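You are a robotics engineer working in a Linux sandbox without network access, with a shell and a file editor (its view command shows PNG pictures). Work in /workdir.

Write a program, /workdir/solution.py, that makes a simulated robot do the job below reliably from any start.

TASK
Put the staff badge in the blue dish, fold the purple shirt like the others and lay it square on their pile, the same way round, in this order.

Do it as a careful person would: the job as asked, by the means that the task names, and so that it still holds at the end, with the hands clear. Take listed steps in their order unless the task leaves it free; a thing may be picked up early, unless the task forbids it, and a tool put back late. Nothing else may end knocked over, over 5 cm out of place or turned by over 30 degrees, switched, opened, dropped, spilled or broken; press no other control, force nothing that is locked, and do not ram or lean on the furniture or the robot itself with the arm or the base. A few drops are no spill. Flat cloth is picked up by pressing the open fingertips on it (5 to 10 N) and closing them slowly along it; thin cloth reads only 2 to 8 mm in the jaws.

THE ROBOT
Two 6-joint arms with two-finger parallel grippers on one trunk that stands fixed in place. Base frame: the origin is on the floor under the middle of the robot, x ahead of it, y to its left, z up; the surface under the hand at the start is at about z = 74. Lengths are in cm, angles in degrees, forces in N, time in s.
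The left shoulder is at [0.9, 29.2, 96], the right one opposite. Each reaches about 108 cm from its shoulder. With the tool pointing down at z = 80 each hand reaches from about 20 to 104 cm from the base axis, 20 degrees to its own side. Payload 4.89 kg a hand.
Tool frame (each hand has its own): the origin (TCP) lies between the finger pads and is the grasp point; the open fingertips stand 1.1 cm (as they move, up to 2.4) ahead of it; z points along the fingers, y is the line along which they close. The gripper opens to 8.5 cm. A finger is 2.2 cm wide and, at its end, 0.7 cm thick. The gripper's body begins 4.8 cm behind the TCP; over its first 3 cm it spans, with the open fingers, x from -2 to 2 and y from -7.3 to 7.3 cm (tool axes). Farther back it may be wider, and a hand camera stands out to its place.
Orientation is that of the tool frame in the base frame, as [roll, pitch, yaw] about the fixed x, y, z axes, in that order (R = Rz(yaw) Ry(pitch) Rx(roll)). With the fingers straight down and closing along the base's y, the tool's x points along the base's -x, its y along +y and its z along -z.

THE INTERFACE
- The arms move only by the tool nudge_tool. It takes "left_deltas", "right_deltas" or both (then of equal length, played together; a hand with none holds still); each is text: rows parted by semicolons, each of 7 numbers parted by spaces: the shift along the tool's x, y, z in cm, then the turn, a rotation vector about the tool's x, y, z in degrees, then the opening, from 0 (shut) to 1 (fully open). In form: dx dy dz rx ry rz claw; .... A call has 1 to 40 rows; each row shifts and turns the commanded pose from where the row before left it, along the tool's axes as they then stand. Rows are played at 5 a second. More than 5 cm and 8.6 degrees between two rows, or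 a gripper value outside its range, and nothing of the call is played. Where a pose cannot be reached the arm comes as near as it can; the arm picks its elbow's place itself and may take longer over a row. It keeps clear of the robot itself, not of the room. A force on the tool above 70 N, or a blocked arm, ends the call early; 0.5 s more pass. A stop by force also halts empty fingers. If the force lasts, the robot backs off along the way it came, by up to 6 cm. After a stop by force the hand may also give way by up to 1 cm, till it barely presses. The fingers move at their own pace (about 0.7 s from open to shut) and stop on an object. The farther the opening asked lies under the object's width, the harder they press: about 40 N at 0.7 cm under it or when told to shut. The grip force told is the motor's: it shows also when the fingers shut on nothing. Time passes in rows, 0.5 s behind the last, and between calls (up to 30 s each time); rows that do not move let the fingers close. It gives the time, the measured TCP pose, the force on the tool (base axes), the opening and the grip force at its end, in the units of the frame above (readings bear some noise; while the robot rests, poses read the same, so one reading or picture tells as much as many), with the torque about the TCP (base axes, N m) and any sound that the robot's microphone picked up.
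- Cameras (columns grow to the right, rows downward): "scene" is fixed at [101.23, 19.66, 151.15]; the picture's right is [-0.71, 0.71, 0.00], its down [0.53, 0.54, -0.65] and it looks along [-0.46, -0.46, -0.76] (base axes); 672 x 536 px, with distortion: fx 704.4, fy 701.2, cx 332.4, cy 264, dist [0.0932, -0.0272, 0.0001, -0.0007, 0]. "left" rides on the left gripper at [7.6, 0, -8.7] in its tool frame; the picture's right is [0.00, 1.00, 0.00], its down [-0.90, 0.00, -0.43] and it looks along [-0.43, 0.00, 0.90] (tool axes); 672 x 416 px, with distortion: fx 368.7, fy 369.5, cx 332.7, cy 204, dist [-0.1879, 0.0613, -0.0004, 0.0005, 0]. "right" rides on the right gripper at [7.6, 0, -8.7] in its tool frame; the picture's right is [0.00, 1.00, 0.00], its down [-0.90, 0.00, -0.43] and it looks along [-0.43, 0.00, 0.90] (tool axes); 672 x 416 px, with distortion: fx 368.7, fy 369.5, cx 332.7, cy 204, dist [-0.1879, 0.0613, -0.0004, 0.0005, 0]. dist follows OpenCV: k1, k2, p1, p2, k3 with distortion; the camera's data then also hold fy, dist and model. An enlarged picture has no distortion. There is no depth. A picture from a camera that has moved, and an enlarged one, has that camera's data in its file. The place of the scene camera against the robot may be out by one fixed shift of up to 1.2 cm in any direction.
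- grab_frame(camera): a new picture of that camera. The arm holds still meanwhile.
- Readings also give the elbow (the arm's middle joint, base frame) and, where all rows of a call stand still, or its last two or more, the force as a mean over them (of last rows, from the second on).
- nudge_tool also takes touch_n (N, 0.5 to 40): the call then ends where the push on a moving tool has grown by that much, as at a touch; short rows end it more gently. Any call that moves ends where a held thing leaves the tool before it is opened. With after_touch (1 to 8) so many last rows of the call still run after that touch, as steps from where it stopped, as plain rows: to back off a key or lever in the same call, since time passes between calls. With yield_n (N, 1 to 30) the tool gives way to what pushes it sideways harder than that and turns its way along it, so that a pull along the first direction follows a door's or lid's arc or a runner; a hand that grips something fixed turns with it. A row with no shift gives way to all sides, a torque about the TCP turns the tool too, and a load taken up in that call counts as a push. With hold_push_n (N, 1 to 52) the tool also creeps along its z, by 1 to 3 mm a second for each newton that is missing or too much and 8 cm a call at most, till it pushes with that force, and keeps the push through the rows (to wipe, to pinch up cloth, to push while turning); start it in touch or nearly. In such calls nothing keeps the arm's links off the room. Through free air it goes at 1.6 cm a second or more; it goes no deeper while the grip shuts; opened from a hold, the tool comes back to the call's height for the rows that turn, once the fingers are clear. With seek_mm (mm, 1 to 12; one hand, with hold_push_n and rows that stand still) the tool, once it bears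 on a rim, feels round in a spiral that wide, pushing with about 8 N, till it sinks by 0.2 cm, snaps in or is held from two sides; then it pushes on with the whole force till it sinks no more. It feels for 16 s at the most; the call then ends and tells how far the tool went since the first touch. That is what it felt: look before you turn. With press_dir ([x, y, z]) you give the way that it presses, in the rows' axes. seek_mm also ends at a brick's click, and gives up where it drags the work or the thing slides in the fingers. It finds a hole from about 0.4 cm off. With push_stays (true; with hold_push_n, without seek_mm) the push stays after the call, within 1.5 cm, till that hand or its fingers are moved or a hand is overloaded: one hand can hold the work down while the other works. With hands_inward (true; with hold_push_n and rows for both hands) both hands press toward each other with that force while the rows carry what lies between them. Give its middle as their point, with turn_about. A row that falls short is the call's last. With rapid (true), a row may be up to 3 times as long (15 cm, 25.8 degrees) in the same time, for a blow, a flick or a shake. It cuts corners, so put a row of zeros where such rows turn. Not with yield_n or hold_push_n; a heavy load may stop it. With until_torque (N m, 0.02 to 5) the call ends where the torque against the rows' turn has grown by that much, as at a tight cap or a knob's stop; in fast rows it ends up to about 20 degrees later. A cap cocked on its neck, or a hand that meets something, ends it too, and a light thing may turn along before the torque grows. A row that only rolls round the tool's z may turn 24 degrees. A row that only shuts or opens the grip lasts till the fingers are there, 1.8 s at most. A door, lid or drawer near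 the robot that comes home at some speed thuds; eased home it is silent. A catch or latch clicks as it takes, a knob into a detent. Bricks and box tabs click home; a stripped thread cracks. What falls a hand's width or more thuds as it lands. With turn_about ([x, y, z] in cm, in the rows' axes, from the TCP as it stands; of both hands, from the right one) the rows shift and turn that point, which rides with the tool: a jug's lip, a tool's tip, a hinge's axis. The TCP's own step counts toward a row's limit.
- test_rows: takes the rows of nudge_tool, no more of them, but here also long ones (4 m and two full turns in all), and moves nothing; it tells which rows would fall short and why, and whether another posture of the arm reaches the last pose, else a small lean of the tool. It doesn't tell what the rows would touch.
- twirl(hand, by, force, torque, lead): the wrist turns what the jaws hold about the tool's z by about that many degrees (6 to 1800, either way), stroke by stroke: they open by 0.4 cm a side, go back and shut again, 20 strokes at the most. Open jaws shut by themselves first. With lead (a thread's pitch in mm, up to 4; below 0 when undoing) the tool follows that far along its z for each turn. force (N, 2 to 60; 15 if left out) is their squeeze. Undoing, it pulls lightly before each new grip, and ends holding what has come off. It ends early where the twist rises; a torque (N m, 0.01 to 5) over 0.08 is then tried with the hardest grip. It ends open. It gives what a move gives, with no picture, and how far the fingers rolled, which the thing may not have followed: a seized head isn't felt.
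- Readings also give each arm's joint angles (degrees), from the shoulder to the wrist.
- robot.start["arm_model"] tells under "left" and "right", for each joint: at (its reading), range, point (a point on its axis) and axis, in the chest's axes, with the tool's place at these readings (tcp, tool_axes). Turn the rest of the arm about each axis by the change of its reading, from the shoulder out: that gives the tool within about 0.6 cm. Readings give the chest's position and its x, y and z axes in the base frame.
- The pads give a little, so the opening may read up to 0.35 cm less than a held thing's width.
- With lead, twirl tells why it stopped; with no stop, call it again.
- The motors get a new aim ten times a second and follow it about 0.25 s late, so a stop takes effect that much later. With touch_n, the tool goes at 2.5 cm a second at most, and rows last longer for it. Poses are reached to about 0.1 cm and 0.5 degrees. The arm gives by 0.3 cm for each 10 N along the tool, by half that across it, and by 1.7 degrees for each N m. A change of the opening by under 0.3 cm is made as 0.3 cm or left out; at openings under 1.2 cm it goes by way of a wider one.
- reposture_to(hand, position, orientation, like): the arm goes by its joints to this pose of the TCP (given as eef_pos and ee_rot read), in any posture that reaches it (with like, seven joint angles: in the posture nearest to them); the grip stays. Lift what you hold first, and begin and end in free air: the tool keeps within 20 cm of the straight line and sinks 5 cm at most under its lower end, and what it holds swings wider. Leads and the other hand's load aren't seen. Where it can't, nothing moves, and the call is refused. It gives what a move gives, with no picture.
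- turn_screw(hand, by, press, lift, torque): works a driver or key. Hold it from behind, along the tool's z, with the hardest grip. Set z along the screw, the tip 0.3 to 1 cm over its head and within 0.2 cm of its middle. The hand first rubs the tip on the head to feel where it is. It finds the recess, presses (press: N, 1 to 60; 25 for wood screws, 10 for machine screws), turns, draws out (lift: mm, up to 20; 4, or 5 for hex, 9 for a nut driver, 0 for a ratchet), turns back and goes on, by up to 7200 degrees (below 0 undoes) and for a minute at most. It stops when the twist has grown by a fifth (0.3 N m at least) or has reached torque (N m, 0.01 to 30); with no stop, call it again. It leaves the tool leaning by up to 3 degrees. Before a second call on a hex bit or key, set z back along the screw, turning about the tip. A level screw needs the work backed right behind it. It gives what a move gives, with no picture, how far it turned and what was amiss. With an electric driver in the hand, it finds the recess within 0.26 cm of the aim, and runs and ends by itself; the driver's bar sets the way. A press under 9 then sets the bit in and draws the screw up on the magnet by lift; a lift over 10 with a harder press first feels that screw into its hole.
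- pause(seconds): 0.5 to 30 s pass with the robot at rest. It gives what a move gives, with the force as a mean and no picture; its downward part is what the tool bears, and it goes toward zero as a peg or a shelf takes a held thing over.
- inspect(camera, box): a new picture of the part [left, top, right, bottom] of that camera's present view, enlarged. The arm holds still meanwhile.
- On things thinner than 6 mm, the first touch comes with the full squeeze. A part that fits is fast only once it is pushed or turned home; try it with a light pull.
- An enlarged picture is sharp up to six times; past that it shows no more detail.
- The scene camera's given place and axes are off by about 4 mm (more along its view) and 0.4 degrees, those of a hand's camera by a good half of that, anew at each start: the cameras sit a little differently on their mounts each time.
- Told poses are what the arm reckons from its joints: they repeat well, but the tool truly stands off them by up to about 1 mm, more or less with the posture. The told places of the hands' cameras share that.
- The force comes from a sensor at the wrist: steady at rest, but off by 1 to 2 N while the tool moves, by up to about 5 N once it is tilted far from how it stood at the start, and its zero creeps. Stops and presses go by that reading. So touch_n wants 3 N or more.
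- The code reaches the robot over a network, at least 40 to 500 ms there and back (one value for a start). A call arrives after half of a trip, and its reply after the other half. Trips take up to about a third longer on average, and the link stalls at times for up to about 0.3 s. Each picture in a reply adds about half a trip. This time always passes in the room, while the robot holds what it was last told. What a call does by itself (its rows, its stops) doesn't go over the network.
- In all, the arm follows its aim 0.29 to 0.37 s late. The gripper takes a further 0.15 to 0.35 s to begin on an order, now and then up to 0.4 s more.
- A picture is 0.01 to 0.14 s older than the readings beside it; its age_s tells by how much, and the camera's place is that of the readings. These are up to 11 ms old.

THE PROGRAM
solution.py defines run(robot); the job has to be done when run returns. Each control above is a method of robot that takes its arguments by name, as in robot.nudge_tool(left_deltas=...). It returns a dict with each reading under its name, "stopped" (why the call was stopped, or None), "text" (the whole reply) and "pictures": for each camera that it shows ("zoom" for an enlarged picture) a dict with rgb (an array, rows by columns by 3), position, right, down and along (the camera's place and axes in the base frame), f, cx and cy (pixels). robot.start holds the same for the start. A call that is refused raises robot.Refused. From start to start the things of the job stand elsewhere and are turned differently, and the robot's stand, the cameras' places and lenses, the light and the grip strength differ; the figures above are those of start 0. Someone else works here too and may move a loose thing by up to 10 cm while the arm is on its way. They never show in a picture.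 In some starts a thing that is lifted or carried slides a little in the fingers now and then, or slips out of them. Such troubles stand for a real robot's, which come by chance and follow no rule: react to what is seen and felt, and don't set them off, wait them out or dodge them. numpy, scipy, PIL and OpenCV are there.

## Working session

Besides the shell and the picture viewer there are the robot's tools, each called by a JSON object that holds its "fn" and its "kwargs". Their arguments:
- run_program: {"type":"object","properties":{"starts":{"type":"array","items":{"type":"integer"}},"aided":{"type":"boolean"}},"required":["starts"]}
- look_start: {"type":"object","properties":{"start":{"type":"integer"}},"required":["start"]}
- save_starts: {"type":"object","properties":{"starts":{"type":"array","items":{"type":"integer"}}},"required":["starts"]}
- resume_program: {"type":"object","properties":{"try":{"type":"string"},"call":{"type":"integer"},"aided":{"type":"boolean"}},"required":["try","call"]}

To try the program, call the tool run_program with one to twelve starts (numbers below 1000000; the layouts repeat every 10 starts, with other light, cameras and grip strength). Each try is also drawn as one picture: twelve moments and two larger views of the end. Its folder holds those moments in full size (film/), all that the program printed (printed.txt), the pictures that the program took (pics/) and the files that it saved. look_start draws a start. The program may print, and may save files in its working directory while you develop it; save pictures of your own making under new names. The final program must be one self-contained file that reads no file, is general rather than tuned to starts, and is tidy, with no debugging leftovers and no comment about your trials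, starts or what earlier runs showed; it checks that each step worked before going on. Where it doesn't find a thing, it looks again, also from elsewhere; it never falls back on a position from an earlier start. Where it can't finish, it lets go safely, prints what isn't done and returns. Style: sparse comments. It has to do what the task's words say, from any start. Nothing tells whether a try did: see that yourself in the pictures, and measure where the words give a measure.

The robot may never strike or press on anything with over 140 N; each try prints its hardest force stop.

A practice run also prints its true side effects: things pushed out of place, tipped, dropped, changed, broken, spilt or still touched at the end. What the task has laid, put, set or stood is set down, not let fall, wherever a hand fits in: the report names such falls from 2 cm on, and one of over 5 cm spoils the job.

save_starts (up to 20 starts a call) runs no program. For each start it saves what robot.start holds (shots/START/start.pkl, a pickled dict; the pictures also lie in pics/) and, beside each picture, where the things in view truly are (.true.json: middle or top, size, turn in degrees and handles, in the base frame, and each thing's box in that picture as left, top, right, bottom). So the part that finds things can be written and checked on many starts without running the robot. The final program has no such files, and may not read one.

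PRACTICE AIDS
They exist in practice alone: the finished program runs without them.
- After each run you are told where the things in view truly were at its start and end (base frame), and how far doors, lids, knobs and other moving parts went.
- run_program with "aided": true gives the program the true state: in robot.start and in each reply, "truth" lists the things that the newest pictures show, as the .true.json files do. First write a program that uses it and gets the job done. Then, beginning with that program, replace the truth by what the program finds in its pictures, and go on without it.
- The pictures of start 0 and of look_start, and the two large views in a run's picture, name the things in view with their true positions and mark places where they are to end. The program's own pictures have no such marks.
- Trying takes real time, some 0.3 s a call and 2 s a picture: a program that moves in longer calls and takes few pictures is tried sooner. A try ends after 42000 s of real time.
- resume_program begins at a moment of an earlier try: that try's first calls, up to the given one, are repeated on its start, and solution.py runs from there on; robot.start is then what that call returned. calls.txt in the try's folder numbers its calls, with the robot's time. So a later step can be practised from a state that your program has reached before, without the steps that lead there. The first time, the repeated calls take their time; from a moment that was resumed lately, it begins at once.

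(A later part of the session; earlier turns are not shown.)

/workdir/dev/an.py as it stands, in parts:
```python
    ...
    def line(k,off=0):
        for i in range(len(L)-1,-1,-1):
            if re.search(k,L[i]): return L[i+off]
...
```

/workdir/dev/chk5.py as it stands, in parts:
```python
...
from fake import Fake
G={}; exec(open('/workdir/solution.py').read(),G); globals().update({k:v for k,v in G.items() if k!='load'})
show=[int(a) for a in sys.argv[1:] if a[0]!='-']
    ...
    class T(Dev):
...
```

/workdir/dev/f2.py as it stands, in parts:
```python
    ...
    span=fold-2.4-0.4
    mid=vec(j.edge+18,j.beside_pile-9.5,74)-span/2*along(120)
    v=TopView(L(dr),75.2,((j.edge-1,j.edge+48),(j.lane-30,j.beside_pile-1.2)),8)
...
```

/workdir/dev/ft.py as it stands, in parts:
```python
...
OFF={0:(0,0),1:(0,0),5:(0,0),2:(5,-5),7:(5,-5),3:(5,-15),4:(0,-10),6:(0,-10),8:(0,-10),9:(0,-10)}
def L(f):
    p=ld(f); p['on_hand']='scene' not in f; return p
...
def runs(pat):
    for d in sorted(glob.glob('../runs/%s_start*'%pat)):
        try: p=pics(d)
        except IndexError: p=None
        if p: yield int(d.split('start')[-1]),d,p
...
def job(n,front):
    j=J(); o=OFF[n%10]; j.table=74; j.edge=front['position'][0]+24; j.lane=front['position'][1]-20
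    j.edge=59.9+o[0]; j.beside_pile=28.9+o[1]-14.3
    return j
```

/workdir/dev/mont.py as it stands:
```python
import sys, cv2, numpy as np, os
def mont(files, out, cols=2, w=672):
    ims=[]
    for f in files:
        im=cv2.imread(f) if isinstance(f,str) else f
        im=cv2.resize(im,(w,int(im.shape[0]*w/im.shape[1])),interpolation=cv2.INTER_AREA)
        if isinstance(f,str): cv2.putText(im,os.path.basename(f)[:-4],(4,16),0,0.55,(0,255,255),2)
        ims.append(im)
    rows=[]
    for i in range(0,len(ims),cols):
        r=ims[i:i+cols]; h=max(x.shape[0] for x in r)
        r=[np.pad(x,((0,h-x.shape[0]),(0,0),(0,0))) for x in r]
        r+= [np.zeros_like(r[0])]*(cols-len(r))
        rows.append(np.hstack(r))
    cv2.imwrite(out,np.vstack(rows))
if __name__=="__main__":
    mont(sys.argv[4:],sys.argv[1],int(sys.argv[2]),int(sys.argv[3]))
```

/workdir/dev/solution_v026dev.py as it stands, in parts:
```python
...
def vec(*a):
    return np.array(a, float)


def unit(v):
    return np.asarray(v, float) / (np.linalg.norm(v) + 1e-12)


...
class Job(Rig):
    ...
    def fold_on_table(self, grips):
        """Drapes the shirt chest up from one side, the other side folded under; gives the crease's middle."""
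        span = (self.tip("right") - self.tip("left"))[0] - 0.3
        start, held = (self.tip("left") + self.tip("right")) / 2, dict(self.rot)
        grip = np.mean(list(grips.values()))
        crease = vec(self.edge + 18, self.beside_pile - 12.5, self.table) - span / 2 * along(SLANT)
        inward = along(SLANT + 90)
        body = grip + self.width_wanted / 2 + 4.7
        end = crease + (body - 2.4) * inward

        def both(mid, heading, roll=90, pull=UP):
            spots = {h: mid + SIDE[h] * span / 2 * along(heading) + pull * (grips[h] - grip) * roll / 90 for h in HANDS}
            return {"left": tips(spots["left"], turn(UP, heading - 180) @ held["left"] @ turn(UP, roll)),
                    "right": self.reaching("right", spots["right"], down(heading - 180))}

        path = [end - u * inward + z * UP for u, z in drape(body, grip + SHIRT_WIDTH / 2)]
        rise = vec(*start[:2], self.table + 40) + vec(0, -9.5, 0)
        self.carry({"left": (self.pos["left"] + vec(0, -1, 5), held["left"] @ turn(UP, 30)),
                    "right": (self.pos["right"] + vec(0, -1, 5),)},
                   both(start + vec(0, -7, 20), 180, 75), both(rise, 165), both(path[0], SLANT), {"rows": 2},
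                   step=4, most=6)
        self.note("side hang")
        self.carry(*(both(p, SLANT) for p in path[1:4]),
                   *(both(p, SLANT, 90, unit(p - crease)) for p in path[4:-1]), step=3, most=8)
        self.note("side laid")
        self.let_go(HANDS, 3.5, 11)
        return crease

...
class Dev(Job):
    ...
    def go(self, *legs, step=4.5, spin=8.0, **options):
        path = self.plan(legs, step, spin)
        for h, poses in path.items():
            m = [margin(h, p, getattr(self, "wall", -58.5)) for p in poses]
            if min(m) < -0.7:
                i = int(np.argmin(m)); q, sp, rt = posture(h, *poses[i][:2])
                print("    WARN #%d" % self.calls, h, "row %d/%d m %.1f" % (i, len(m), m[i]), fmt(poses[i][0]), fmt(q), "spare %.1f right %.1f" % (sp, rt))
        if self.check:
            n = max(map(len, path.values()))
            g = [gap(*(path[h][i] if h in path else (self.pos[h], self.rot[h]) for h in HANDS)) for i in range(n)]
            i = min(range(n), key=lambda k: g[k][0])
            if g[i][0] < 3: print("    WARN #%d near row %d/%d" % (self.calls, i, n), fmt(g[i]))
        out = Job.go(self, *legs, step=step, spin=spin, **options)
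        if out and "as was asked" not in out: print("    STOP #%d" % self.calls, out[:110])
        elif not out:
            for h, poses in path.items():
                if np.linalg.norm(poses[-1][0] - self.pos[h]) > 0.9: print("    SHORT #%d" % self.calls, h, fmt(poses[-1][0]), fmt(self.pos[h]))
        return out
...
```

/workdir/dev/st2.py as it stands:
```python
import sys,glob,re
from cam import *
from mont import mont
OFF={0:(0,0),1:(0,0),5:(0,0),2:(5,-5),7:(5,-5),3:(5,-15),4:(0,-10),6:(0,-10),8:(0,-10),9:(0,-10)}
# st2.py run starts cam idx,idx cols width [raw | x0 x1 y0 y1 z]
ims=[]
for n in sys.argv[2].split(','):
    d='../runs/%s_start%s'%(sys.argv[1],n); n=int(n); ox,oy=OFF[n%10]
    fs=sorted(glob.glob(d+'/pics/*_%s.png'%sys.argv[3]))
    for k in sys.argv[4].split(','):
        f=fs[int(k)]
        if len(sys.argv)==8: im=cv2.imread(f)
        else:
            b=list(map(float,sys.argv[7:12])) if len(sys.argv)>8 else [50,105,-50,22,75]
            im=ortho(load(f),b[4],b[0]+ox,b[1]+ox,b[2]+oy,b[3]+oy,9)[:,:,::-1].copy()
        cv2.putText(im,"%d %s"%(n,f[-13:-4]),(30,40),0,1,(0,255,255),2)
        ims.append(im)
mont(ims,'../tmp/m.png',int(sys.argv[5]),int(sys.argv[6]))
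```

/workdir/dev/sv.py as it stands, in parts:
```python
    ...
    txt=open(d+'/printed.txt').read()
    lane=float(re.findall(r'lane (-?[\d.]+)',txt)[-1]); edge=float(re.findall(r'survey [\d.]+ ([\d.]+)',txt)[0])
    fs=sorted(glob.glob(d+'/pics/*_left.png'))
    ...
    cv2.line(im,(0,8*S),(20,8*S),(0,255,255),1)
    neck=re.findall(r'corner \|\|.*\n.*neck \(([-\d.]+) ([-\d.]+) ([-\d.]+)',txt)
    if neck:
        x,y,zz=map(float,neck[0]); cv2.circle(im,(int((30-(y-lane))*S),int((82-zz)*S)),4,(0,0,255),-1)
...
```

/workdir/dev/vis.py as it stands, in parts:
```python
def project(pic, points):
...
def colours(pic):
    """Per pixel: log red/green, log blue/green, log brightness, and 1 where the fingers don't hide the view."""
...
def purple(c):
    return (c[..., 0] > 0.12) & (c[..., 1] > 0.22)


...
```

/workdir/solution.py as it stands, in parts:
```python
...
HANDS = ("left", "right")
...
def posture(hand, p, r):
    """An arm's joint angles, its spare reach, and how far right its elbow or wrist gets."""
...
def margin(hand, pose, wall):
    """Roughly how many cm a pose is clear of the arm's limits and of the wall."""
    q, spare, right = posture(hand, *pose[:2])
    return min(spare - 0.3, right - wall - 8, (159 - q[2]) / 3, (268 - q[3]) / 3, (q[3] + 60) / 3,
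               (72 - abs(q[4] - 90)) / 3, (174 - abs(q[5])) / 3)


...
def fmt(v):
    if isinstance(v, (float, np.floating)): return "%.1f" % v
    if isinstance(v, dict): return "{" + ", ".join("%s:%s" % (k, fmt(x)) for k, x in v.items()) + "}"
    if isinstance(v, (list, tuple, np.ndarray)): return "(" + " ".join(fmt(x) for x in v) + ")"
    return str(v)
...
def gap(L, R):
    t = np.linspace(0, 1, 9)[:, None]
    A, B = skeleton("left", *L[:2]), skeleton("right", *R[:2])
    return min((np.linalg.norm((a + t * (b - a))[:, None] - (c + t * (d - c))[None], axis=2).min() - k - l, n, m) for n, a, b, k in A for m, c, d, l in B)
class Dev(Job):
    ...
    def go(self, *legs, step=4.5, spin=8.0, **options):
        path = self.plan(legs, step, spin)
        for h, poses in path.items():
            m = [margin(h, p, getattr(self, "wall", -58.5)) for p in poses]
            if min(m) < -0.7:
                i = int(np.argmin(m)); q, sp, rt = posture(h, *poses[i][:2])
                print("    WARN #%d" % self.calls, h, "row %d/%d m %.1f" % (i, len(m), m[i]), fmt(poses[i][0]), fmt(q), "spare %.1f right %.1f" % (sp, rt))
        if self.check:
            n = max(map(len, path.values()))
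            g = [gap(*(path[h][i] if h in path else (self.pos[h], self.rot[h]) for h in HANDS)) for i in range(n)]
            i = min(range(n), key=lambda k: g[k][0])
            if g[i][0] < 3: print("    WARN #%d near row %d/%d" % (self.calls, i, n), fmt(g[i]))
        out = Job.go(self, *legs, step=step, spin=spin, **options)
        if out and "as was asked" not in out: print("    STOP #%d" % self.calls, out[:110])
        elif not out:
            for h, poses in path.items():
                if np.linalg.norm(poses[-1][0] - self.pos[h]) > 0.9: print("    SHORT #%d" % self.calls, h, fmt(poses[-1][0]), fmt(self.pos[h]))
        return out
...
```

View /workdir/tmp/m.png

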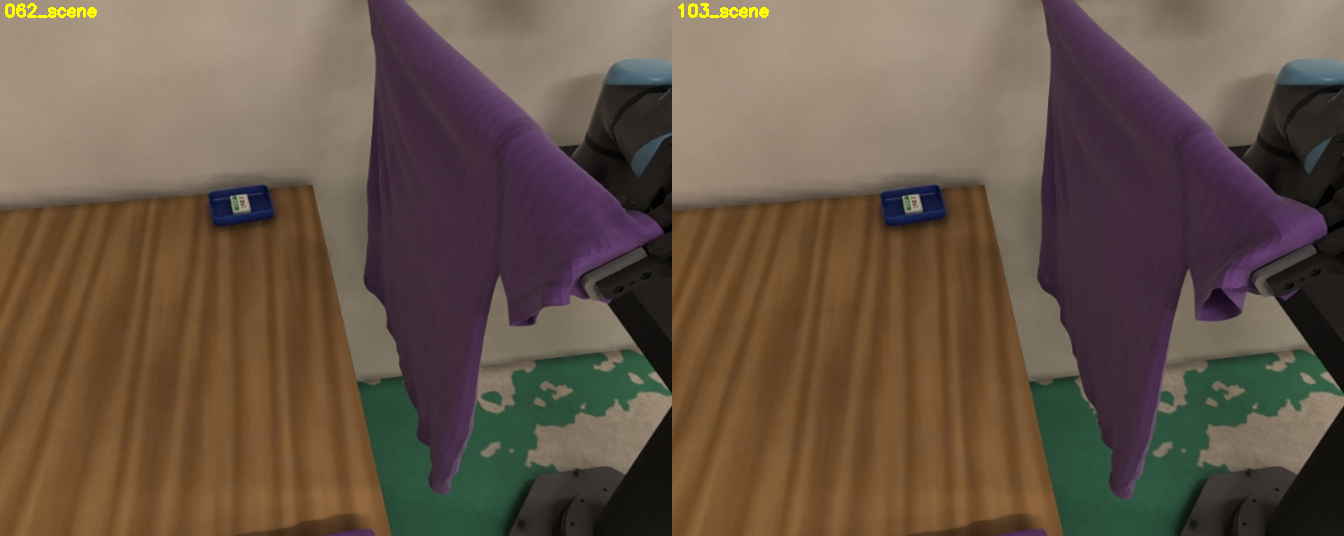

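```bash
cd /workdir/dev; sed -n 1,75p vis.py; cat > g1.py <<'E'
from ft import *
ims=[]
for f in ['062','103']:
    p=L('../runs/026_start121/pics/%s_scene.png'%f)
    c=colours(p); m=purple(c)
    im=np.ascontiguousarray(p['rgb'][...,::-1]).copy(); im[m]=(im[m]*.5+(0,100,0)).astype(np.uint8)
    for y in np.arange(-14,15,2):
        for z in (77,81):
            uv=project(p,vec(52,-11.9+y,z)); cv2.circle(im,tuple(int(x) for x in uv),2,(0,0,255),-1)
    ims.append(im)
mont(ims,'../tmp/m.png',2)
E
python3 g1.py
```

```text
def project(pic, points):
    d = np.asarray(points, float) - pic["position"]
    depth = d @ pic["along"]
    x, y = (d @ pic[k] / np.maximum(depth, 1e-3) for k in ("right", "down"))
    r2 = x * x + y * y
    k1, k2, p1, p2, k3 = pic.get("dist", (0,) * 5)
    gain = 1 + r2 * (k1 + r2 * (k2 + r2 * k3))
    u = pic["f"] * (x * gain + 2 * p1 * x * y + p2 * (r2 + 2 * x * x)) + pic["cx"]
    v = pic.get("fy", pic["f"]) * (y * gain + p1 * (r2 + 2 * y * y) + 2 * p2 * x * y) + pic["cy"]
    return np.where(((depth > 0.5) & (r2 < 1.9))[..., None], np.stack([u, v], -1), -1e3)


def rays(pic, pixels):
    lens = np.array([[pic["f"], 0, pic["cx"]], [0, pic.get("fy", pic["f"]), pic["cy"]], [0, 0, 1]])
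    flat = cv2.undistortPoints(np.asarray(pixels, float).reshape(-1, 1, 2), lens, vec(*pic.get("dist", (0,) * 5)))[:, 0]
    d = flat[:, :1] * pic["right"] + flat[:, 1:] * pic["down"] + pic["along"]
    return d / np.linalg.norm(d, axis=1, keepdims=True)


def colours(pic):
    """Per pixel: log red/green, log blue/green, log brightness, and 1 where the fingers don't hide the view."""
    if "colours" not in pic:
        c = np.log(cv2.GaussianBlur(np.asarray(pic["rgb"], np.float32), (0, 0), 0.7) + 6)
        a, b, light = c[..., 0] - c[..., 1], c[..., 2] - c[..., 1], c.mean(-1)
        dull = (abs(a) < 0.2) & (abs(b) < 0.2) & (a - b < 0.3)
        dull[:225] = False
        parts, _ = ndimage.label(ndimage.binary_opening(dull, iterations=2))
        low = parts[-4]
        fingers = ndimage.binary_dilation(np.isin(parts, low[low > 0]), iterations=3) & pic.get("on_hand", False)
        pic["colours"] = np.dstack([a, b, light, ~fingers]).astype(np.float32)
    return pic["colours"]


def purple(c):
    return (c[..., 0] > 0.12) & (c[..., 1] > 0.22)


def disc(radius):
    n = int(round(radius))
    return cv2.getStructuringElement(cv2.MORPH_ELLIPSE, (2 * n + 1, 2 * n + 1))


class TopView:
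    """A picture laid flat on a level plane; rows run along x and columns along y."""

    def __init__(self, pic, z, box, scale=4):
        self.pic, self.z, self.scale = pic, z, scale
        self.x, self.y = np.meshgrid(*(np.arange(lo, hi, 1 / scale) for lo, hi in box), indexing="ij")
        uv = project(pic, np.dstack([self.x, self.y, np.full_like(self.x, z)])).astype(np.float32)
        c = cv2.remap(colours(pic), uv[..., 0], uv[..., 1], cv2.INTER_LINEAR)
        self.a, self.b, self.light = c[..., 0], c[..., 1], c[..., 2]
        self.seen = c[..., 3] > 0.9
        self.cloth = purple(c) & self.seen

    def opened(self, mask, cm):
        return cv2.morphologyEx(mask.astype(np.uint8), cv2.MORPH_OPEN, disc(cm * self.scale)) > 0

    def closed(self, mask, cm):
        return cv2.morphologyEx(mask.astype(np.uint8), cv2.MORPH_CLOSE, disc(cm * self.scale)) > 0

    def depth(self, mask):
        return ndimage.distance_transform_edt(mask) / self.scale

    def area(self, mask):
        return mask.sum() / self.scale ** 2

    def points(self, mask):
        return np.column_stack([self.x[mask], self.y[mask]])

    def best(self, score):
        i = np.unravel_index(np.argmax(score), score.shape)
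        return vec(self.x[i], self.y[i])
```

View /workdir/tmp/m.png

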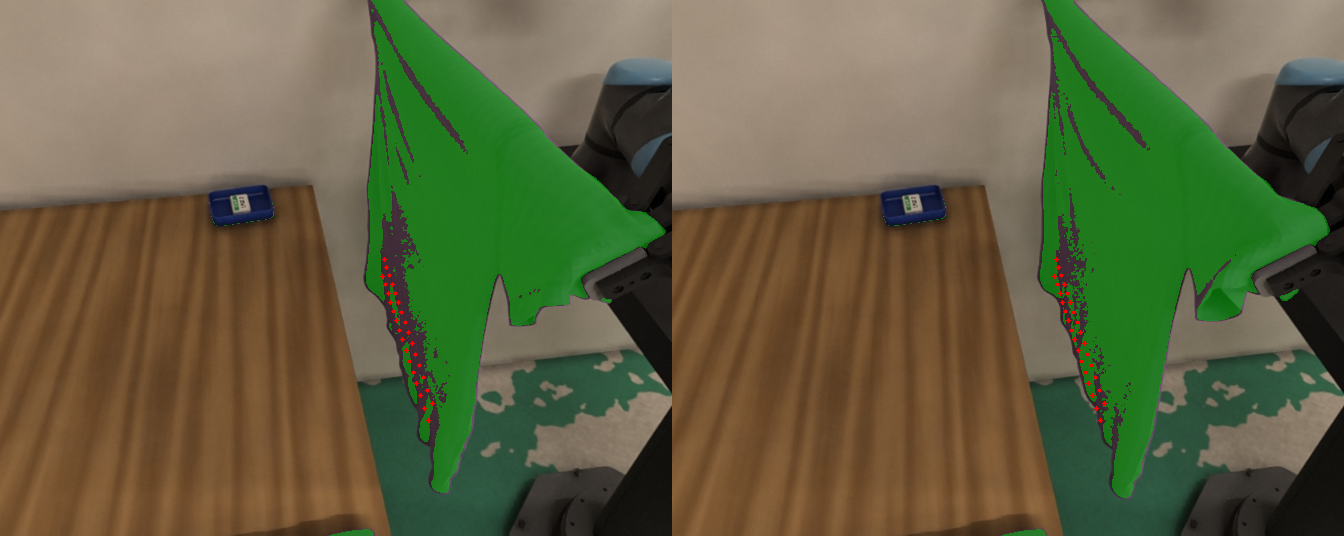

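```bash
cd /workdir/dev; grep -H "hem down 0" ../runs/*/printed.txt | cut -c1-70; echo; grep -h " span " ../runs/0[12][0-9]_*/printed.txt | awk '{print int($5)}' | sort -n | uniq -c | tr '\n' ';'; grep -c "hem down" ../runs/*/printed.txt | grep -v ":0" | wc -l
cat > g2.py <<'E'
from ft import *
import re,os
for d in sorted(glob.glob('../runs/02[2-6]_start*')):
    n=int(d.split('start')[-1]); o=OFF[n%10]; e=59.9+o[0]
    S=[f for f in sorted(glob.glob(d+'/pics/*_scene.png')) if int(f.split('/')[-1][:3])>45]
    if not S: continue
    p=L(S[0]); lane=28.9+o[1]-14.3-27.5+2.5
    y,z=np.meshgrid(np.arange(-14,14,.25),np.arange(77,81,.25))
    uv=project(p,np.dstack([y*0+e-8,y+lane,z])).astype(np.float32)
    c=cv2.remap(colours(p),uv[...,0],uv[...,1],cv2.INTER_LINEAR)
    w=unit(p['position']-vec(e-8,lane,79))
    print(d[8:],'ang %.0f'%np.degrees(np.arcsin(w[0])),'seen %.2f'%(c[...,3]>.9).mean(),'purple %.2f'%purple(c).mean(),'a %.2f %.2f b %.2f %.2f'%(*np.percentile(c[...,0],[10,50]),*np.percentile(c[...,1],[10,50])))
E
python3 g2.py | sort -k3 -n | head -24
```

```text
../runs/026_start121/printed.txt:#47 t93 r3464 hem down 0.0 || l (52.0
../runs/026_start121/printed.txt:#64 t123 r4887 hem down 0.1 || l (52.
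../runs/026_start121/printed.txt:#81 t153 r6580 hem down 0.1 || l (52.
../runs/026_start121/printed.txt:#98 t184 r8017 hem down 0.0 || l (52.
../runs/026_start121/printed.txt:#115 t214 r9401 hem down 0.0 || l (52

      2 60;     14 61;     21 62;     35 63;     16 64;      2 65;83
024_start104 ang 8 seen 1.00 purple 1.00 a 0.29 0.30 b 0.29 0.31
024_start107 ang 9 seen 1.00 purple 1.00 a 0.30 0.32 b 0.27 0.30
026_start121 ang 13 seen 1.00 purple 0.27 a 0.32 0.33 b 0.19 0.21
026_start124 ang 13 seen 1.00 purple 1.00 a 0.28 0.30 b 0.27 0.29
026_start127 ang 13 seen 1.00 purple 1.00 a 0.22 0.24 b 0.32 0.35
023_start85 ang 14 seen 1.00 purple 0.98 a 0.29 0.32 b 0.24 0.28
023_start83 ang 15 seen 1.00 purple 1.00 a 0.33 0.35 b 0.29 0.31
022_start63 ang 16 seen 1.00 purple 1.00 a 0.29 0.31 b 0.28 0.30
022_start74 ang 18 seen 1.00 purple 1.00 a 0.30 0.32 b 0.29 0.33
024_start101 ang 19 seen 1.00 purple 1.00 a 0.36 0.37 b 0.26 0.28
022_start61 ang 20 seen 1.00 purple 1.00 a 0.31 0.32 b 0.35 0.37
023_start89 ang 21 seen 1.00 purple 1.00 a 0.30 0.32 b 0.36 0.39
022_start65 ang 23 seen 1.00 purple 1.00 a 0.35 0.37 b 0.35 0.38
024_start113 ang 23 seen 1.00 purple 1.00 a 0.36 0.37 b 0.31 0.33
026_start133 ang 25 seen 1.00 purple 1.00 a 0.34 0.36 b 0.35 0.39
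023_start93 ang 26 seen 1.00 purple 1.00 a 0.30 0.32 b 0.38 0.42
022_start78 ang 27 seen 1.00 purple 1.00 a 0.33 0.34 b 0.39 0.41
023_start80 ang 28 seen 1.00 purple 1.00 a 0.30 0.33 b 0.35 0.40
023_start96 ang 28 seen 1.00 purple 1.00 a 0.31 0.34 b 0.39 0.43
026_start128 ang 28 seen 1.00 purple 1.00 a 0.31 0.33 b 0.42 0.44
023_start88 ang 29 seen 1.00 purple 1.00 a 0.33 0.35 b 0.34 0.39
022_start70 ang 30 seen 1.00 purple 1.00 a 0.34 0.36 b 0.39 0.43
022_start72 ang 30 seen 1.00 purple 1.00 a 0.33 0.35 b 0.40 0.43
024_start100 ang 30 seen 1.00 purple 1.00 a 0.38 0.40 b 0.42 0.45
```

```bash
cd /workdir/dev; cat ../runs/026_start133/calls.txt | tail -4; sed -n 72,80p ../runs/026_start123/calls.txt; cp ../solution.py /tmp/sol_bak.py; python3 - <<'E'
s=open('/workdir/solution.py').read()
s=s.replace('''        if self.check:
''','''        if options.get("most")==6:
            for i in range(len(path["left"])):
                o=[]
                for h in HANDS:
                    a=path[h][i-1] if i else (self.pos[h],self.rot[h]); b=path[h][i]
                    o+=[np.linalg.norm(a[0]-b[0]), np.degrees(Rotation.from_matrix(a[1].T@b[1]).magnitude()), margin(h,b,self.wall)]
                print("WARN",i,fmt(o),fmt(gap(path["left"][i],path["right"][i])),fmt(posture("left",*path["left"][i][:2])[0]),fmt(posture("right",*path["right"][i][:2])[0]))
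        if self.check:
''')
open('/workdir/solution.py','w').write(s)
E
python3 chk5.py 133 | grep WARN | head -26; cp /tmp/sol_bak.py ../solution.py; ls ../runs/026_start133/film ../runs/026_start133/pics | tail -12
```

```text
81 160.0 s nudge_tool
82 160.1 s grab_frame
83 162.1 s nudge_tool
84 164.1 s nudge_tool
72 159.4 s nudge_tool
73 159.6 s grab_frame
74 162.0 s nudge_tool
75 164.1 s nudge_tool
76 166.3 s nudge_tool
77 168.2 s nudge_tool
78 168.6 s grab_frame
79 171.2 s nudge_tool
80 173.8 s nudge_tool
WARN 0 (1.3 7.5 9.9 1.3 0.0 3.0) (14.4 w3 upper) (45.6 69.1 85.2 216.8 132.2 101.8) (13.9 69.2 32.8 101.0 93.9 14.0)
WARN 1 (1.3 7.5 9.9 1.3 0.0 3.0) (13.6 w3 upper) (45.8 67.7 85.7 215.8 132.3 94.4) (13.8 68.3 32.7 100.0 93.9 13.8)
WARN 2 (1.3 7.5 9.8 1.3 0.0 2.9) (12.9 w3 upper) (46.0 66.3 86.0 214.7 132.5 87.0) (13.6 67.5 32.4 99.0 93.9 13.6)
WARN 3 (1.3 7.5 9.8 1.3 0.0 2.9) (12.1 w3 upper) (46.1 64.9 86.4 213.6 132.6 79.6) (13.5 66.7 32.1 97.9 93.9 13.5)
WARN 4 (2.5 7.5 9.6 2.9 0.7 3.0) (10.9 w3 upper) (46.7 62.6 86.1 210.8 133.1 72.4) (12.5 64.4 32.9 96.6 93.3 12.6)
WARN 5 (2.5 7.5 9.5 2.9 0.7 3.1) (9.7 w3 upper) (47.2 60.5 85.7 208.0 133.6 65.3) (11.6 62.4 33.1 94.9 92.6 11.6)
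WARN 6 (2.5 7.5 9.3 2.9 0.7 3.0) (8.4 w3 upper) (47.7 58.4 85.0 205.1 134.0 58.1) (10.7 60.6 32.7 92.9 92.0 10.7)
WARN 7 (2.5 7.5 9.2 2.9 0.7 2.8) (6.9 w3 upper) (48.2 56.5 84.2 202.0 134.5 50.9) (9.7 59.1 31.8 90.6 91.3 9.7)
WARN 8 (2.5 7.5 9.0 2.9 0.7 2.5) (5.3 w3 upper) (48.7 54.7 83.1 198.9 134.9 43.8) (8.8 57.9 30.2 88.0 90.7 8.8)
WARN 9 (2.5 7.5 8.9 2.9 0.7 2.1) (3.6 w3 upper) (49.2 53.1 81.7 195.7 135.3 36.6) (7.8 57.1 28.0 85.0 90.0 7.8)
WARN 10 (3.2 4.1 9.9 3.4 3.2 2.3) (3.8 w3 upper) (48.4 49.4 83.5 195.1 132.4 32.0) (7.2 54.3 28.9 85.2 89.8 9.7)
WARN 11 (3.2 4.1 10.8 3.4 3.2 2.3) (3.9 w3 elbow) (47.6 45.8 84.8 194.1 129.5 27.6) (6.4 52.0 29.1 85.1 89.5 11.5)
WARN 12 (3.2 4.1 11.8 3.4 3.2 2.2) (3.4 w3 elbow) (46.8 42.4 85.8 192.8 126.5 23.2) (5.7 50.0 28.6 84.5 89.2 13.3)
WARN 13 (3.2 4.1 12.9 3.4 3.2 2.0) (3.3 w3 elbow) (45.9 39.1 86.3 191.0 123.4 19.0) (5.0 48.4 27.3 83.6 88.9 15.1)
WARN 14 (3.2 4.1 13.9 3.4 3.2 1.7) (3.7 w3 elbow) (45.0 36.0 86.5 189.0 120.3 14.8) (4.2 47.3 25.1 82.3 88.4 16.8)
WARN 15 (3.2 4.1 15.0 3.4 3.2 1.2) (4.6 w3 elbow) (44.0 33.0 86.3 186.7 117.1 10.7) (3.4 46.7 21.9 80.5 88.0 18.6)
WARN 16 (2.4 6.4 17.8 3.5 6.4 1.5) (8.3 w3 elbow) (41.4 30.8 85.9 184.8 108.7 7.3) (1.7 43.8 24.3 80.7 88.0 23.3)
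WARN 17 (2.4 6.4 20.6 3.5 6.4 1.7) (11.7 fing cam) (38.8 29.2 84.8 182.3 100.2 3.9) (-0.2 41.3 25.7 80.4 87.9 27.9)
WARN 18 (2.4 6.4 20.1 3.5 6.4 1.8) (11.6 fing cam) (36.1 28.1 82.9 179.5 91.7 0.6) (-2.1 39.2 26.2 79.8 87.8 32.5)
WARN 19 (2.4 6.4 18.9 3.5 6.4 1.8) (11.6 fing cam) (33.4 27.6 80.2 176.2 83.2 -2.6) (-4.1 37.6 25.9 78.7 87.6 37.0)
WARN 20 (2.4 6.4 17.3 3.5 6.4 1.6) (12.0 fing cam) (30.9 27.8 76.7 172.5 74.8 -6.0) (-6.1 36.4 24.8 77.2 87.3 41.4)
WARN 21 (2.4 6.4 15.4 3.5 6.4 1.3) (12.5 fing cam) (28.5 28.7 72.3 168.3 66.6 -9.3) (-8.3 35.7 22.8 75.3 86.9 45.8)
WARN 22 (2.4 6.4 13.2 3.5 6.4 0.9) (13.4 fing cam) (26.4 30.3 66.9 163.6 58.7 -12.8) (-10.5 35.6 19.6 72.9 86.5 50.1)
WARN 23 (0.0 0.0 13.2 0.0 0.0 0.9) (13.4 fing cam) (26.4 30.3 66.9 163.6 58.7 -12.8) (-10.5 35.6 19.6 72.9 86.5 50.1)
WARN 24 (0.0 0.0 13.2 0.0 0.0 0.9) (13.4 fing cam) (26.4 30.3 66.9 163.6 58.7 -12.8) (-10.5 35.6 19.6 72.9 86.5 50.1)
WARN 7 (2.5 7.5 9.2 2.9 0.7 2.8) (6.9 w3 upper) (48.2 56.5 84.2 202.0 134.5 50.9) (9.7 59.1 31.8 90.6 91.3 9.7)
073_scene.json
073_scene.png
079_left.json
079_left.png
080_right.json
080_right.png
093_left.json
093_left.png
096_right.json
096_right.png
105_scene.json
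105_scene.png
```

View /workdir/runs/026_start133/film.png

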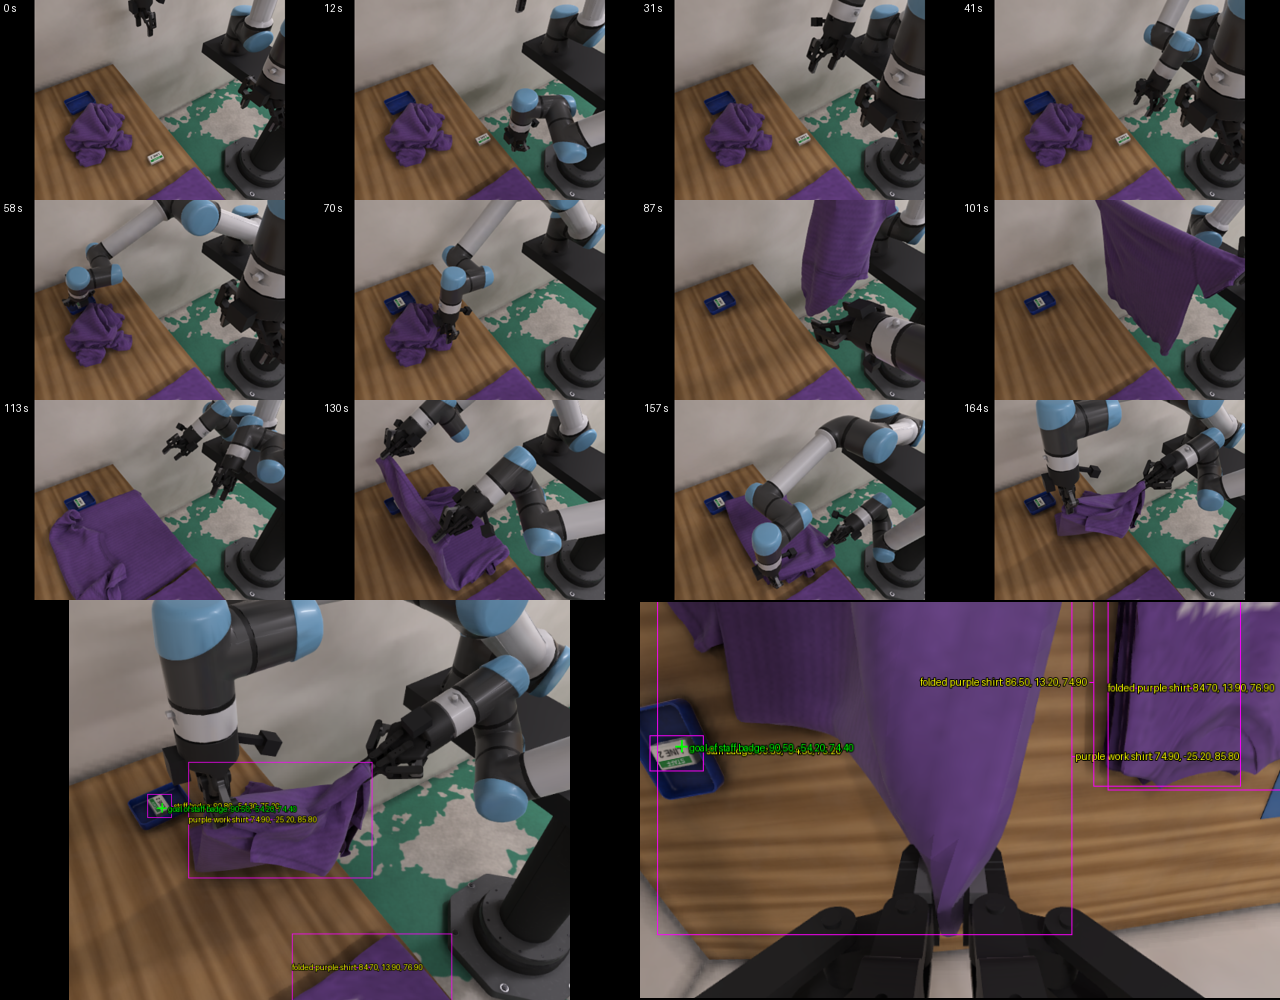

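```bash
cd /workdir/dev; for v in "-7 180 0 -9.5 165" "-7 172 0 -10 150" "-7 170 0 -12 145" "-7 175 0 -12 150" "-7 172 -2 -13 150" "-5 172 0 -10 150" "-7 168 0 -12 150"; do set -- $v; sed -e "s/both(start + vec(0, -7, 20), 180, 75), both(rise, 165)/both(start + vec(0, $1, 20), $2, 75), both(rise, $5)/" -e "s/vec(0, -9.5, 0)/vec($3, $4, 0)/" -e 's/g\[i\]\[0\] < 3:/g[i][0] < 10:/' solution_v026dev.py > ../solution.py; echo "== $v"; python3 chk5.py 2>&1 | grep -E "#7[0-9].*/2[0-9]" | sort | uniq -c; done
```

```text
== -7 180 0 -9.5 165
      1     WARN #72 near row 0/24 (7.7 elbow elbow)
      2     WARN #72 near row 0/24 (7.9 elbow elbow)
      2     WARN #72 near row 13/25 (3.3 w3 elbow)
      2     WARN #72 near row 14/24 (6.3 w3 elbow)
      1     WARN #72 near row 14/24 (6.7 w3 elbow)
      1     WARN #72 near row 9/25 (7.1 w3 elbow)
      1     WARN #73 near row 0/24 (7.9 elbow elbow)
      1     WARN #73 near row 14/25 (6.8 w3 elbow)
      1     WARN #73 near row 9/24 (5.1 w3 elbow)
== -7 172 0 -10 150
      1     WARN #72 near row 0/25 (7.7 elbow elbow)
      2     WARN #72 near row 0/25 (7.9 elbow elbow)
      1     WARN #72 near row 0/25 (9.3 elbow elbow)
      2     WARN #72 near row 10/25 (8.3 w3 upper)
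      1     WARN #73 near row 0/25 (7.9 elbow elbow)
== -7 170 0 -12 145
      1     WARN #72 near row 0/24 (7.7 elbow elbow)
      2     WARN #72 near row 0/24 (7.9 elbow elbow)
      1     WARN #72 near row 0/24 (9.3 elbow elbow)
      2     WARN #72 near row 10/24 (9.6 w3 upper)
      1     WARN #73 near row 0/24 (7.9 elbow elbow)
== -7 175 0 -12 150
      1     WARN #72 near row 0/23 (7.7 elbow elbow)
      2     WARN #72 near row 0/23 (7.9 elbow elbow)
      1     WARN #72 near row 0/24 (9.3 elbow elbow)
      2     WARN #72 near row 9/23 (9.8 w3 upper)
      2     WARN #72 near row 9/24 (6.4 w3 upper)
      1     WARN #73 near row 0/23 (7.9 elbow elbow)
      1     WARN #73 near row 9/23 (8.3 w3 elbow)
== -7 172 -2 -13 150
      1     WARN #72 near row 0/24 (7.7 elbow elbow)
      2     WARN #72 near row 0/24 (7.9 elbow elbow)
      1     WARN #72 near row 0/24 (9.3 elbow elbow)
      2     WARN #72 near row 10/24 (8.3 w3 upper)
      1     WARN #73 near row 0/24 (7.9 elbow elbow)
== -5 172 0 -10 150
      1     WARN #72 near row 0/25 (7.7 elbow elbow)
      2     WARN #72 near row 0/25 (7.9 elbow elbow)
      1     WARN #72 near row 0/25 (9.3 elbow elbow)
      2     WARN #72 near row 10/25 (8.9 w3 elbow)
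      1     WARN #73 near row 0/25 (7.9 elbow elbow)
== -7 168 0 -12 150
      1     WARN #72 near row 0/24 (7.7 elbow elbow)
      2     WARN #72 near row 0/24 (7.9 elbow elbow)
      1     WARN #72 near row 0/25 (9.3 elbow elbow)
      1     WARN #73 near row 0/24 (7.9 elbow elbow)
```

```bash
cd /workdir/dev; sed -i 's/beside_pile-9.5,74/beside_pile-(12.5 if int(d[8:11])>=26 else 9.5),74/' f2.py; python3 f2.py 026; grep -h -E " rim |overhangs| hem \{" ../runs/026_start12[0234789]/printed.txt | cut -c1-90; python3 st2.py 026 120,122,123,124,125,126,127,128,129,130 right -2 4 450 50 102 -42 18 75
```

```text
  n   out  rimL  rimR rimmid hemL  foldx foldsk | s0   crease t(3,10,18,26)   cross°  print°  Yt-rim  Ys-s0 shoulder | hang0 hang12
120  17.4  24.5 -23.5  24.0  22.2  26.8  -1.5 | -17.3  -0.1  -1.5  -2.9  -3.1  -5.1  -2.4   5.3  14.6  33.9 |  10.1   7.6
122  16.9  25.5 -24.0  25.4  23.5  26.3   0.2 | -16.3  -1.0  -2.1  -2.8  -4.2  -7.3  -5.7   6.3  12.3  32.5 |   8.3   6.3
123  18.0  22.5 -22.5  22.6  22.8  25.6   0.0 | -16.1   0.8  -0.8  -1.8  -1.9  -8.5  -5.7   5.2  15.0  35.1 |  10.8   7.8
124  17.7  24.2 -25.0  25.4  24.0  25.3   1.1 | -15.7  -0.3  -0.9  -1.1  -1.2  -3.2  -0.9   4.6  13.8  34.5 |   9.3   7.1
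125  17.7  24.0 -23.5  23.8  22.8  25.8  -0.5 | -14.6   0.8  -0.1  -1.1  -1.2  -5.3  -3.7   4.9  15.0  34.4 |  10.3   7.6
126  19.8  21.5 -23.2  22.8  23.8  25.8   0.0 | -15.1   0.6  -0.1  -0.3  -0.4  -3.9  -0.6   5.5  15.1  34.8 |  11.6   9.1
127  16.1  23.2 -26.2  23.1  23.5  25.6   0.8 | -15.8   0.3   0.1   0.1   0.2  -3.2  -2.6   1.7  13.5  35.5 |   9.1   6.6
128  18.8  24.0 -23.2  24.2  22.8  25.6  -0.5 | -14.5   1.0  -0.1  -0.9  -1.2  -6.2  -6.0   4.1  14.4  35.3 |  10.8   8.8
129  20.1  22.8 -22.0  23.1  23.0  25.3  -0.9 | -16.2   0.9  -1.1  -2.0  -2.5 -10.2  -8.9   5.6  14.1  34.5 |  12.3   9.8
130  16.0  24.0 -23.7  25.1  22.5  26.1  -0.3 | -14.4  -0.1  -1.3  -2.0  -2.0  -6.7  -4.6   4.6  14.0  34.5 |  10.1   7.1
#52 t101 r3934 hem {left:(5.8 2.3), right:(-33.5 2.3)} || l (43.8 0.7 91.7) w8.53 F(1.7 -0
#61 t128 r4981 overhangs (10.1 10.3 9.8 8.3 6.8 5.6 4.6 2.0 -6.5) 17.7 || l (43.8 1.0 91.5
#64 t134 r4996 rim 24.5 26.8 || l (43.9 16.9 91.5) w8.47 F(0.5 -0.9 -3.1) | r (64.9 -4.8 1
#52 t97 r3783 hem {left:(4.9 4.6), right:(-35.4 6.6)} || l (48.9 -2.0 91.5) w8.51 F(0.8 0.
#61 t113 r4172 hem {left:(5.4 3.6), right:(-34.9 4.8)} || l (48.9 -2.2 91.5) w8.47 F(0.5 0
#71 t137 r5079 overhangs (8.6 8.3 8.8 7.1 6.8 5.8 6.1 4.3 -11.0) 17.3 || l (48.9 -2.1 91.7
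#74 t142 r5131 rim 25.5 26.0 || l (49.0 13.9 91.6) w8.51 F(0.2 0.4 -0.5) | r (69.9 -7.9 10
#53 t108 r4201 hem {left:(-6.1 4.1), right:(-45.3 3.8)} || l (48.9 -12.0 91.5) w8.28 F(-0.
#63 t134 r5240 overhangs (11.1 10.8 10.3 8.6 7.1 5.3 4.8 2.0 -4.5) 18.2 || l (48.8 -12.1 9
#66 t140 r5256 rim 22.5 25.5 || l (48.9 3.9 91.5) w8.51 F(-0.1 -0.2 0.9) | r (70.1 -17.8 1
#52 t95 r3912 hem {left:(-2.2 5.1), right:(-42.5 3.3)} || l (44.0 -7.5 91.5) w8.29 F(-1.5 
#62 t120 r4913 overhangs (9.3 9.1 9.1 7.3 7.3 7.1 6.8 7.1 -6.0) 17.7 || l (44.0 -7.6 91.5)
#65 t126 r4949 rim 24.5 25.3 || l (44.0 8.5 91.5) w8.47 F(-0.4 -0.4 -2.0) | r (64.3 -13.1 
#53 t118 r3992 hem {left:(1.8 5.3), right:(-38.5 5.1)} || l (48.9 -4.1 91.6) w8.32 F(-1.2 
#63 t148 r5230 overhangs (9.3 9.6 8.6 7.8 6.3 6.6 5.6 5.1 -0.2) 16.5 || l (48.9 -4.2 91.5)
#66 t154 r5247 rim 23.3 25.5 || l (49.0 11.9 91.5) w8.48 F(-0.8 0.6 -1.0) | r (69.6 -9.7 1
#52 t93 r3788 hem {left:(-2.6 4.1), right:(-42.3 4.3)} || l (43.9 -9.2 91.6) w8.48 F(1.8 -
#62 t119 r4777 overhangs (11.1 11.3 10.8 9.3 8.1 5.8 4.1 1.1 -5.0) 19.2 || l (43.8 -9.1 91
#65 t124 r4790 rim 23.8 25.3 || l (44.0 6.9 91.6) w8.48 F(1.9 -0.8 1.1) | r (64.8 -14.8 10
#53 t97 r3747 hem {left:(-1.1 4.1), right:(-40.3 4.1)} || l (43.9 -7.6 91.7) w8.48 F(0.8 -
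#63 t124 r4810 overhangs (12.3 12.1 12.1 11.1 8.8 6.3 5.3 2.6 -9.8) 20.1 || l (43.9 -7.4 9
#66 t129 r4822 rim 22.5 25.0 || l (43.8 8.6 91.6) w8.52 F(0.7 -0.1 1.9) | r (64.8 -13.1 10
```

View /workdir/tmp/m.png

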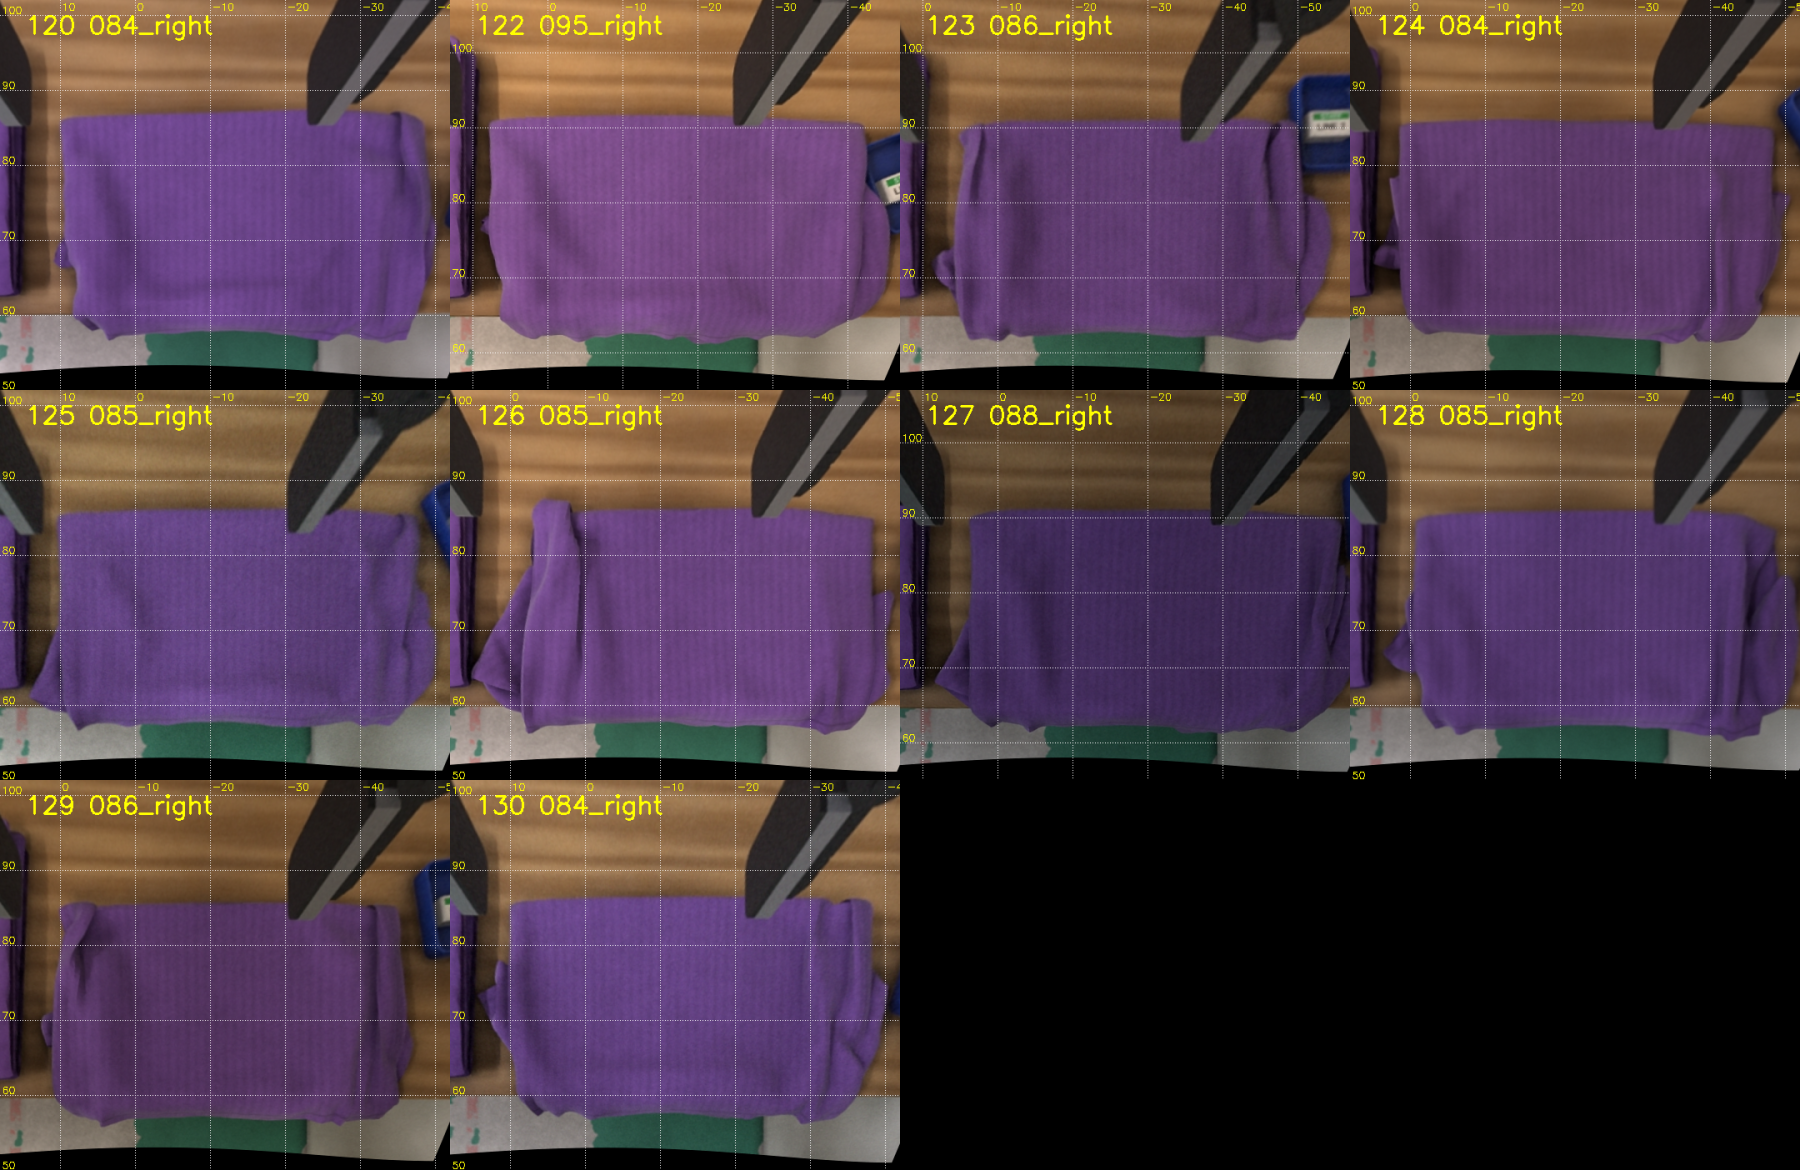

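```bash
cd /workdir/dev; cat f1.py; cat > g3.py <<'E'
from ft import *
import re
num=r'(-?[\d.]+)'
ims=[]
for n,d,(fr,cr,dr,hr,hl) in runs(sys.argv[1]):
    t=open(d+'/printed.txt').read(); p=L(fr); j=job(n,p)
    m=re.search(r' corner \|\|.*\n +true own (.*) neck \(%s %s %s'%(num,num,num),t)
    necks=re.findall(r'neck \(%s %s %s'%(num,num,num),t)
    py=28.9+OFF[n%10][1]
    if m: print(n,'lane %.1f'%j.lane,'neck-lane %.1f x %.1f z %.1f'%(float(m[3])-j.lane,float(m[2])-j.edge,float(m[4])-74),'final %.1f'%(float(necks[-1][1])-py))
    S,Z=np.meshgrid(np.arange(28,-16,-.1),np.arange(78,58,-.1))
    uv=project(p,np.dstack([S*0+j.edge-2,S+j.lane,Z])).astype(np.float32)
    im=cv2.remap(np.ascontiguousarray(p['rgb'][...,::-1]),uv[...,0],uv[...,1],1)
    im=(255*(im/255)**.7).astype(np.uint8)
    for u in range(-10,30,10): cv2.line(im,((28-u)*10,0),((28-u)*10,10),(255,255,255),1)
    if m: x=int((28-float(m[3])+j.lane)*10); cv2.line(im,(x,180),(x,200),(0,0,255),2)
    cv2.putText(im,str(n),(4,190),0,.6,(0,255,255),2); ims.append(im)
mont(ims,'../tmp/m.png',3,600)
E
python3 g3.py 026
```

```text
from ft import *
ims=[]
for n,d,(fr,cr,dr,hr,hl) in runs(sys.argv[1]):
    p=L(fr); j=job(n,p)
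    s=np.arange(30,-14,-0.1); z=np.arange(78,58,-0.1)
    P=np.stack(np.broadcast_arrays(j.edge-1.5,j.lane+s[None,:],z[:,None]),-1)
    uv=project(p,P).astype(np.float32); im=cv2.remap(p['rgb'],uv[...,0],uv[...,1],cv2.INTER_LINEAR)[:,:,::-1].copy()
    for y in range(-10,30,10): im[::4,int((30-y)*10)]=255
    for zz in (74.6,69.6,64.6): im[int((78-zz)*10),::4]=255
    out=np.clip(min(u+(j.overhang(p,j.lane+u)-4.5)/0.6 for u in range(13,18)),16,21)
    cv2.line(im,(int((30-out)*10),30),(int((30-out)*10),80),(0,0,255),2)
    cv2.putText(im,"%d"%n,(10,190),0,.8,(0,255,255),2); ims.append(im)
mont(ims,'../tmp/m.png',4,440)
120 lane -14.7 neck-lane 0.9 x -2.1 z -6.6 final 1.0
122 lane -18.0 neck-lane 2.1 x -3.6 z -6.1 final 3.0
123 lane -27.8 neck-lane -0.3 x -3.4 z -8.2 final -0.2
124 lane -23.2 neck-lane 1.7 x -3.2 z -7.2 final 0.3
125 lane -14.0 neck-lane 0.6 x -2.3 z -7.5 final 0.9
126 lane -24.8 neck-lane 3.9 x -2.7 z -8.5 final 1.2
127 lane -19.8 neck-lane -1.2 x -3.6 z -6.6 final -4.0
128 lane -24.9 neck-lane -0.3 x -2.0 z -9.3 final -1.3
129 lane -23.1 neck-lane 1.4 x -2.4 z -9.5 final 0.3
130 lane -14.3 neck-lane 0.1 x -3.6 z -6.8 final 0.1
```

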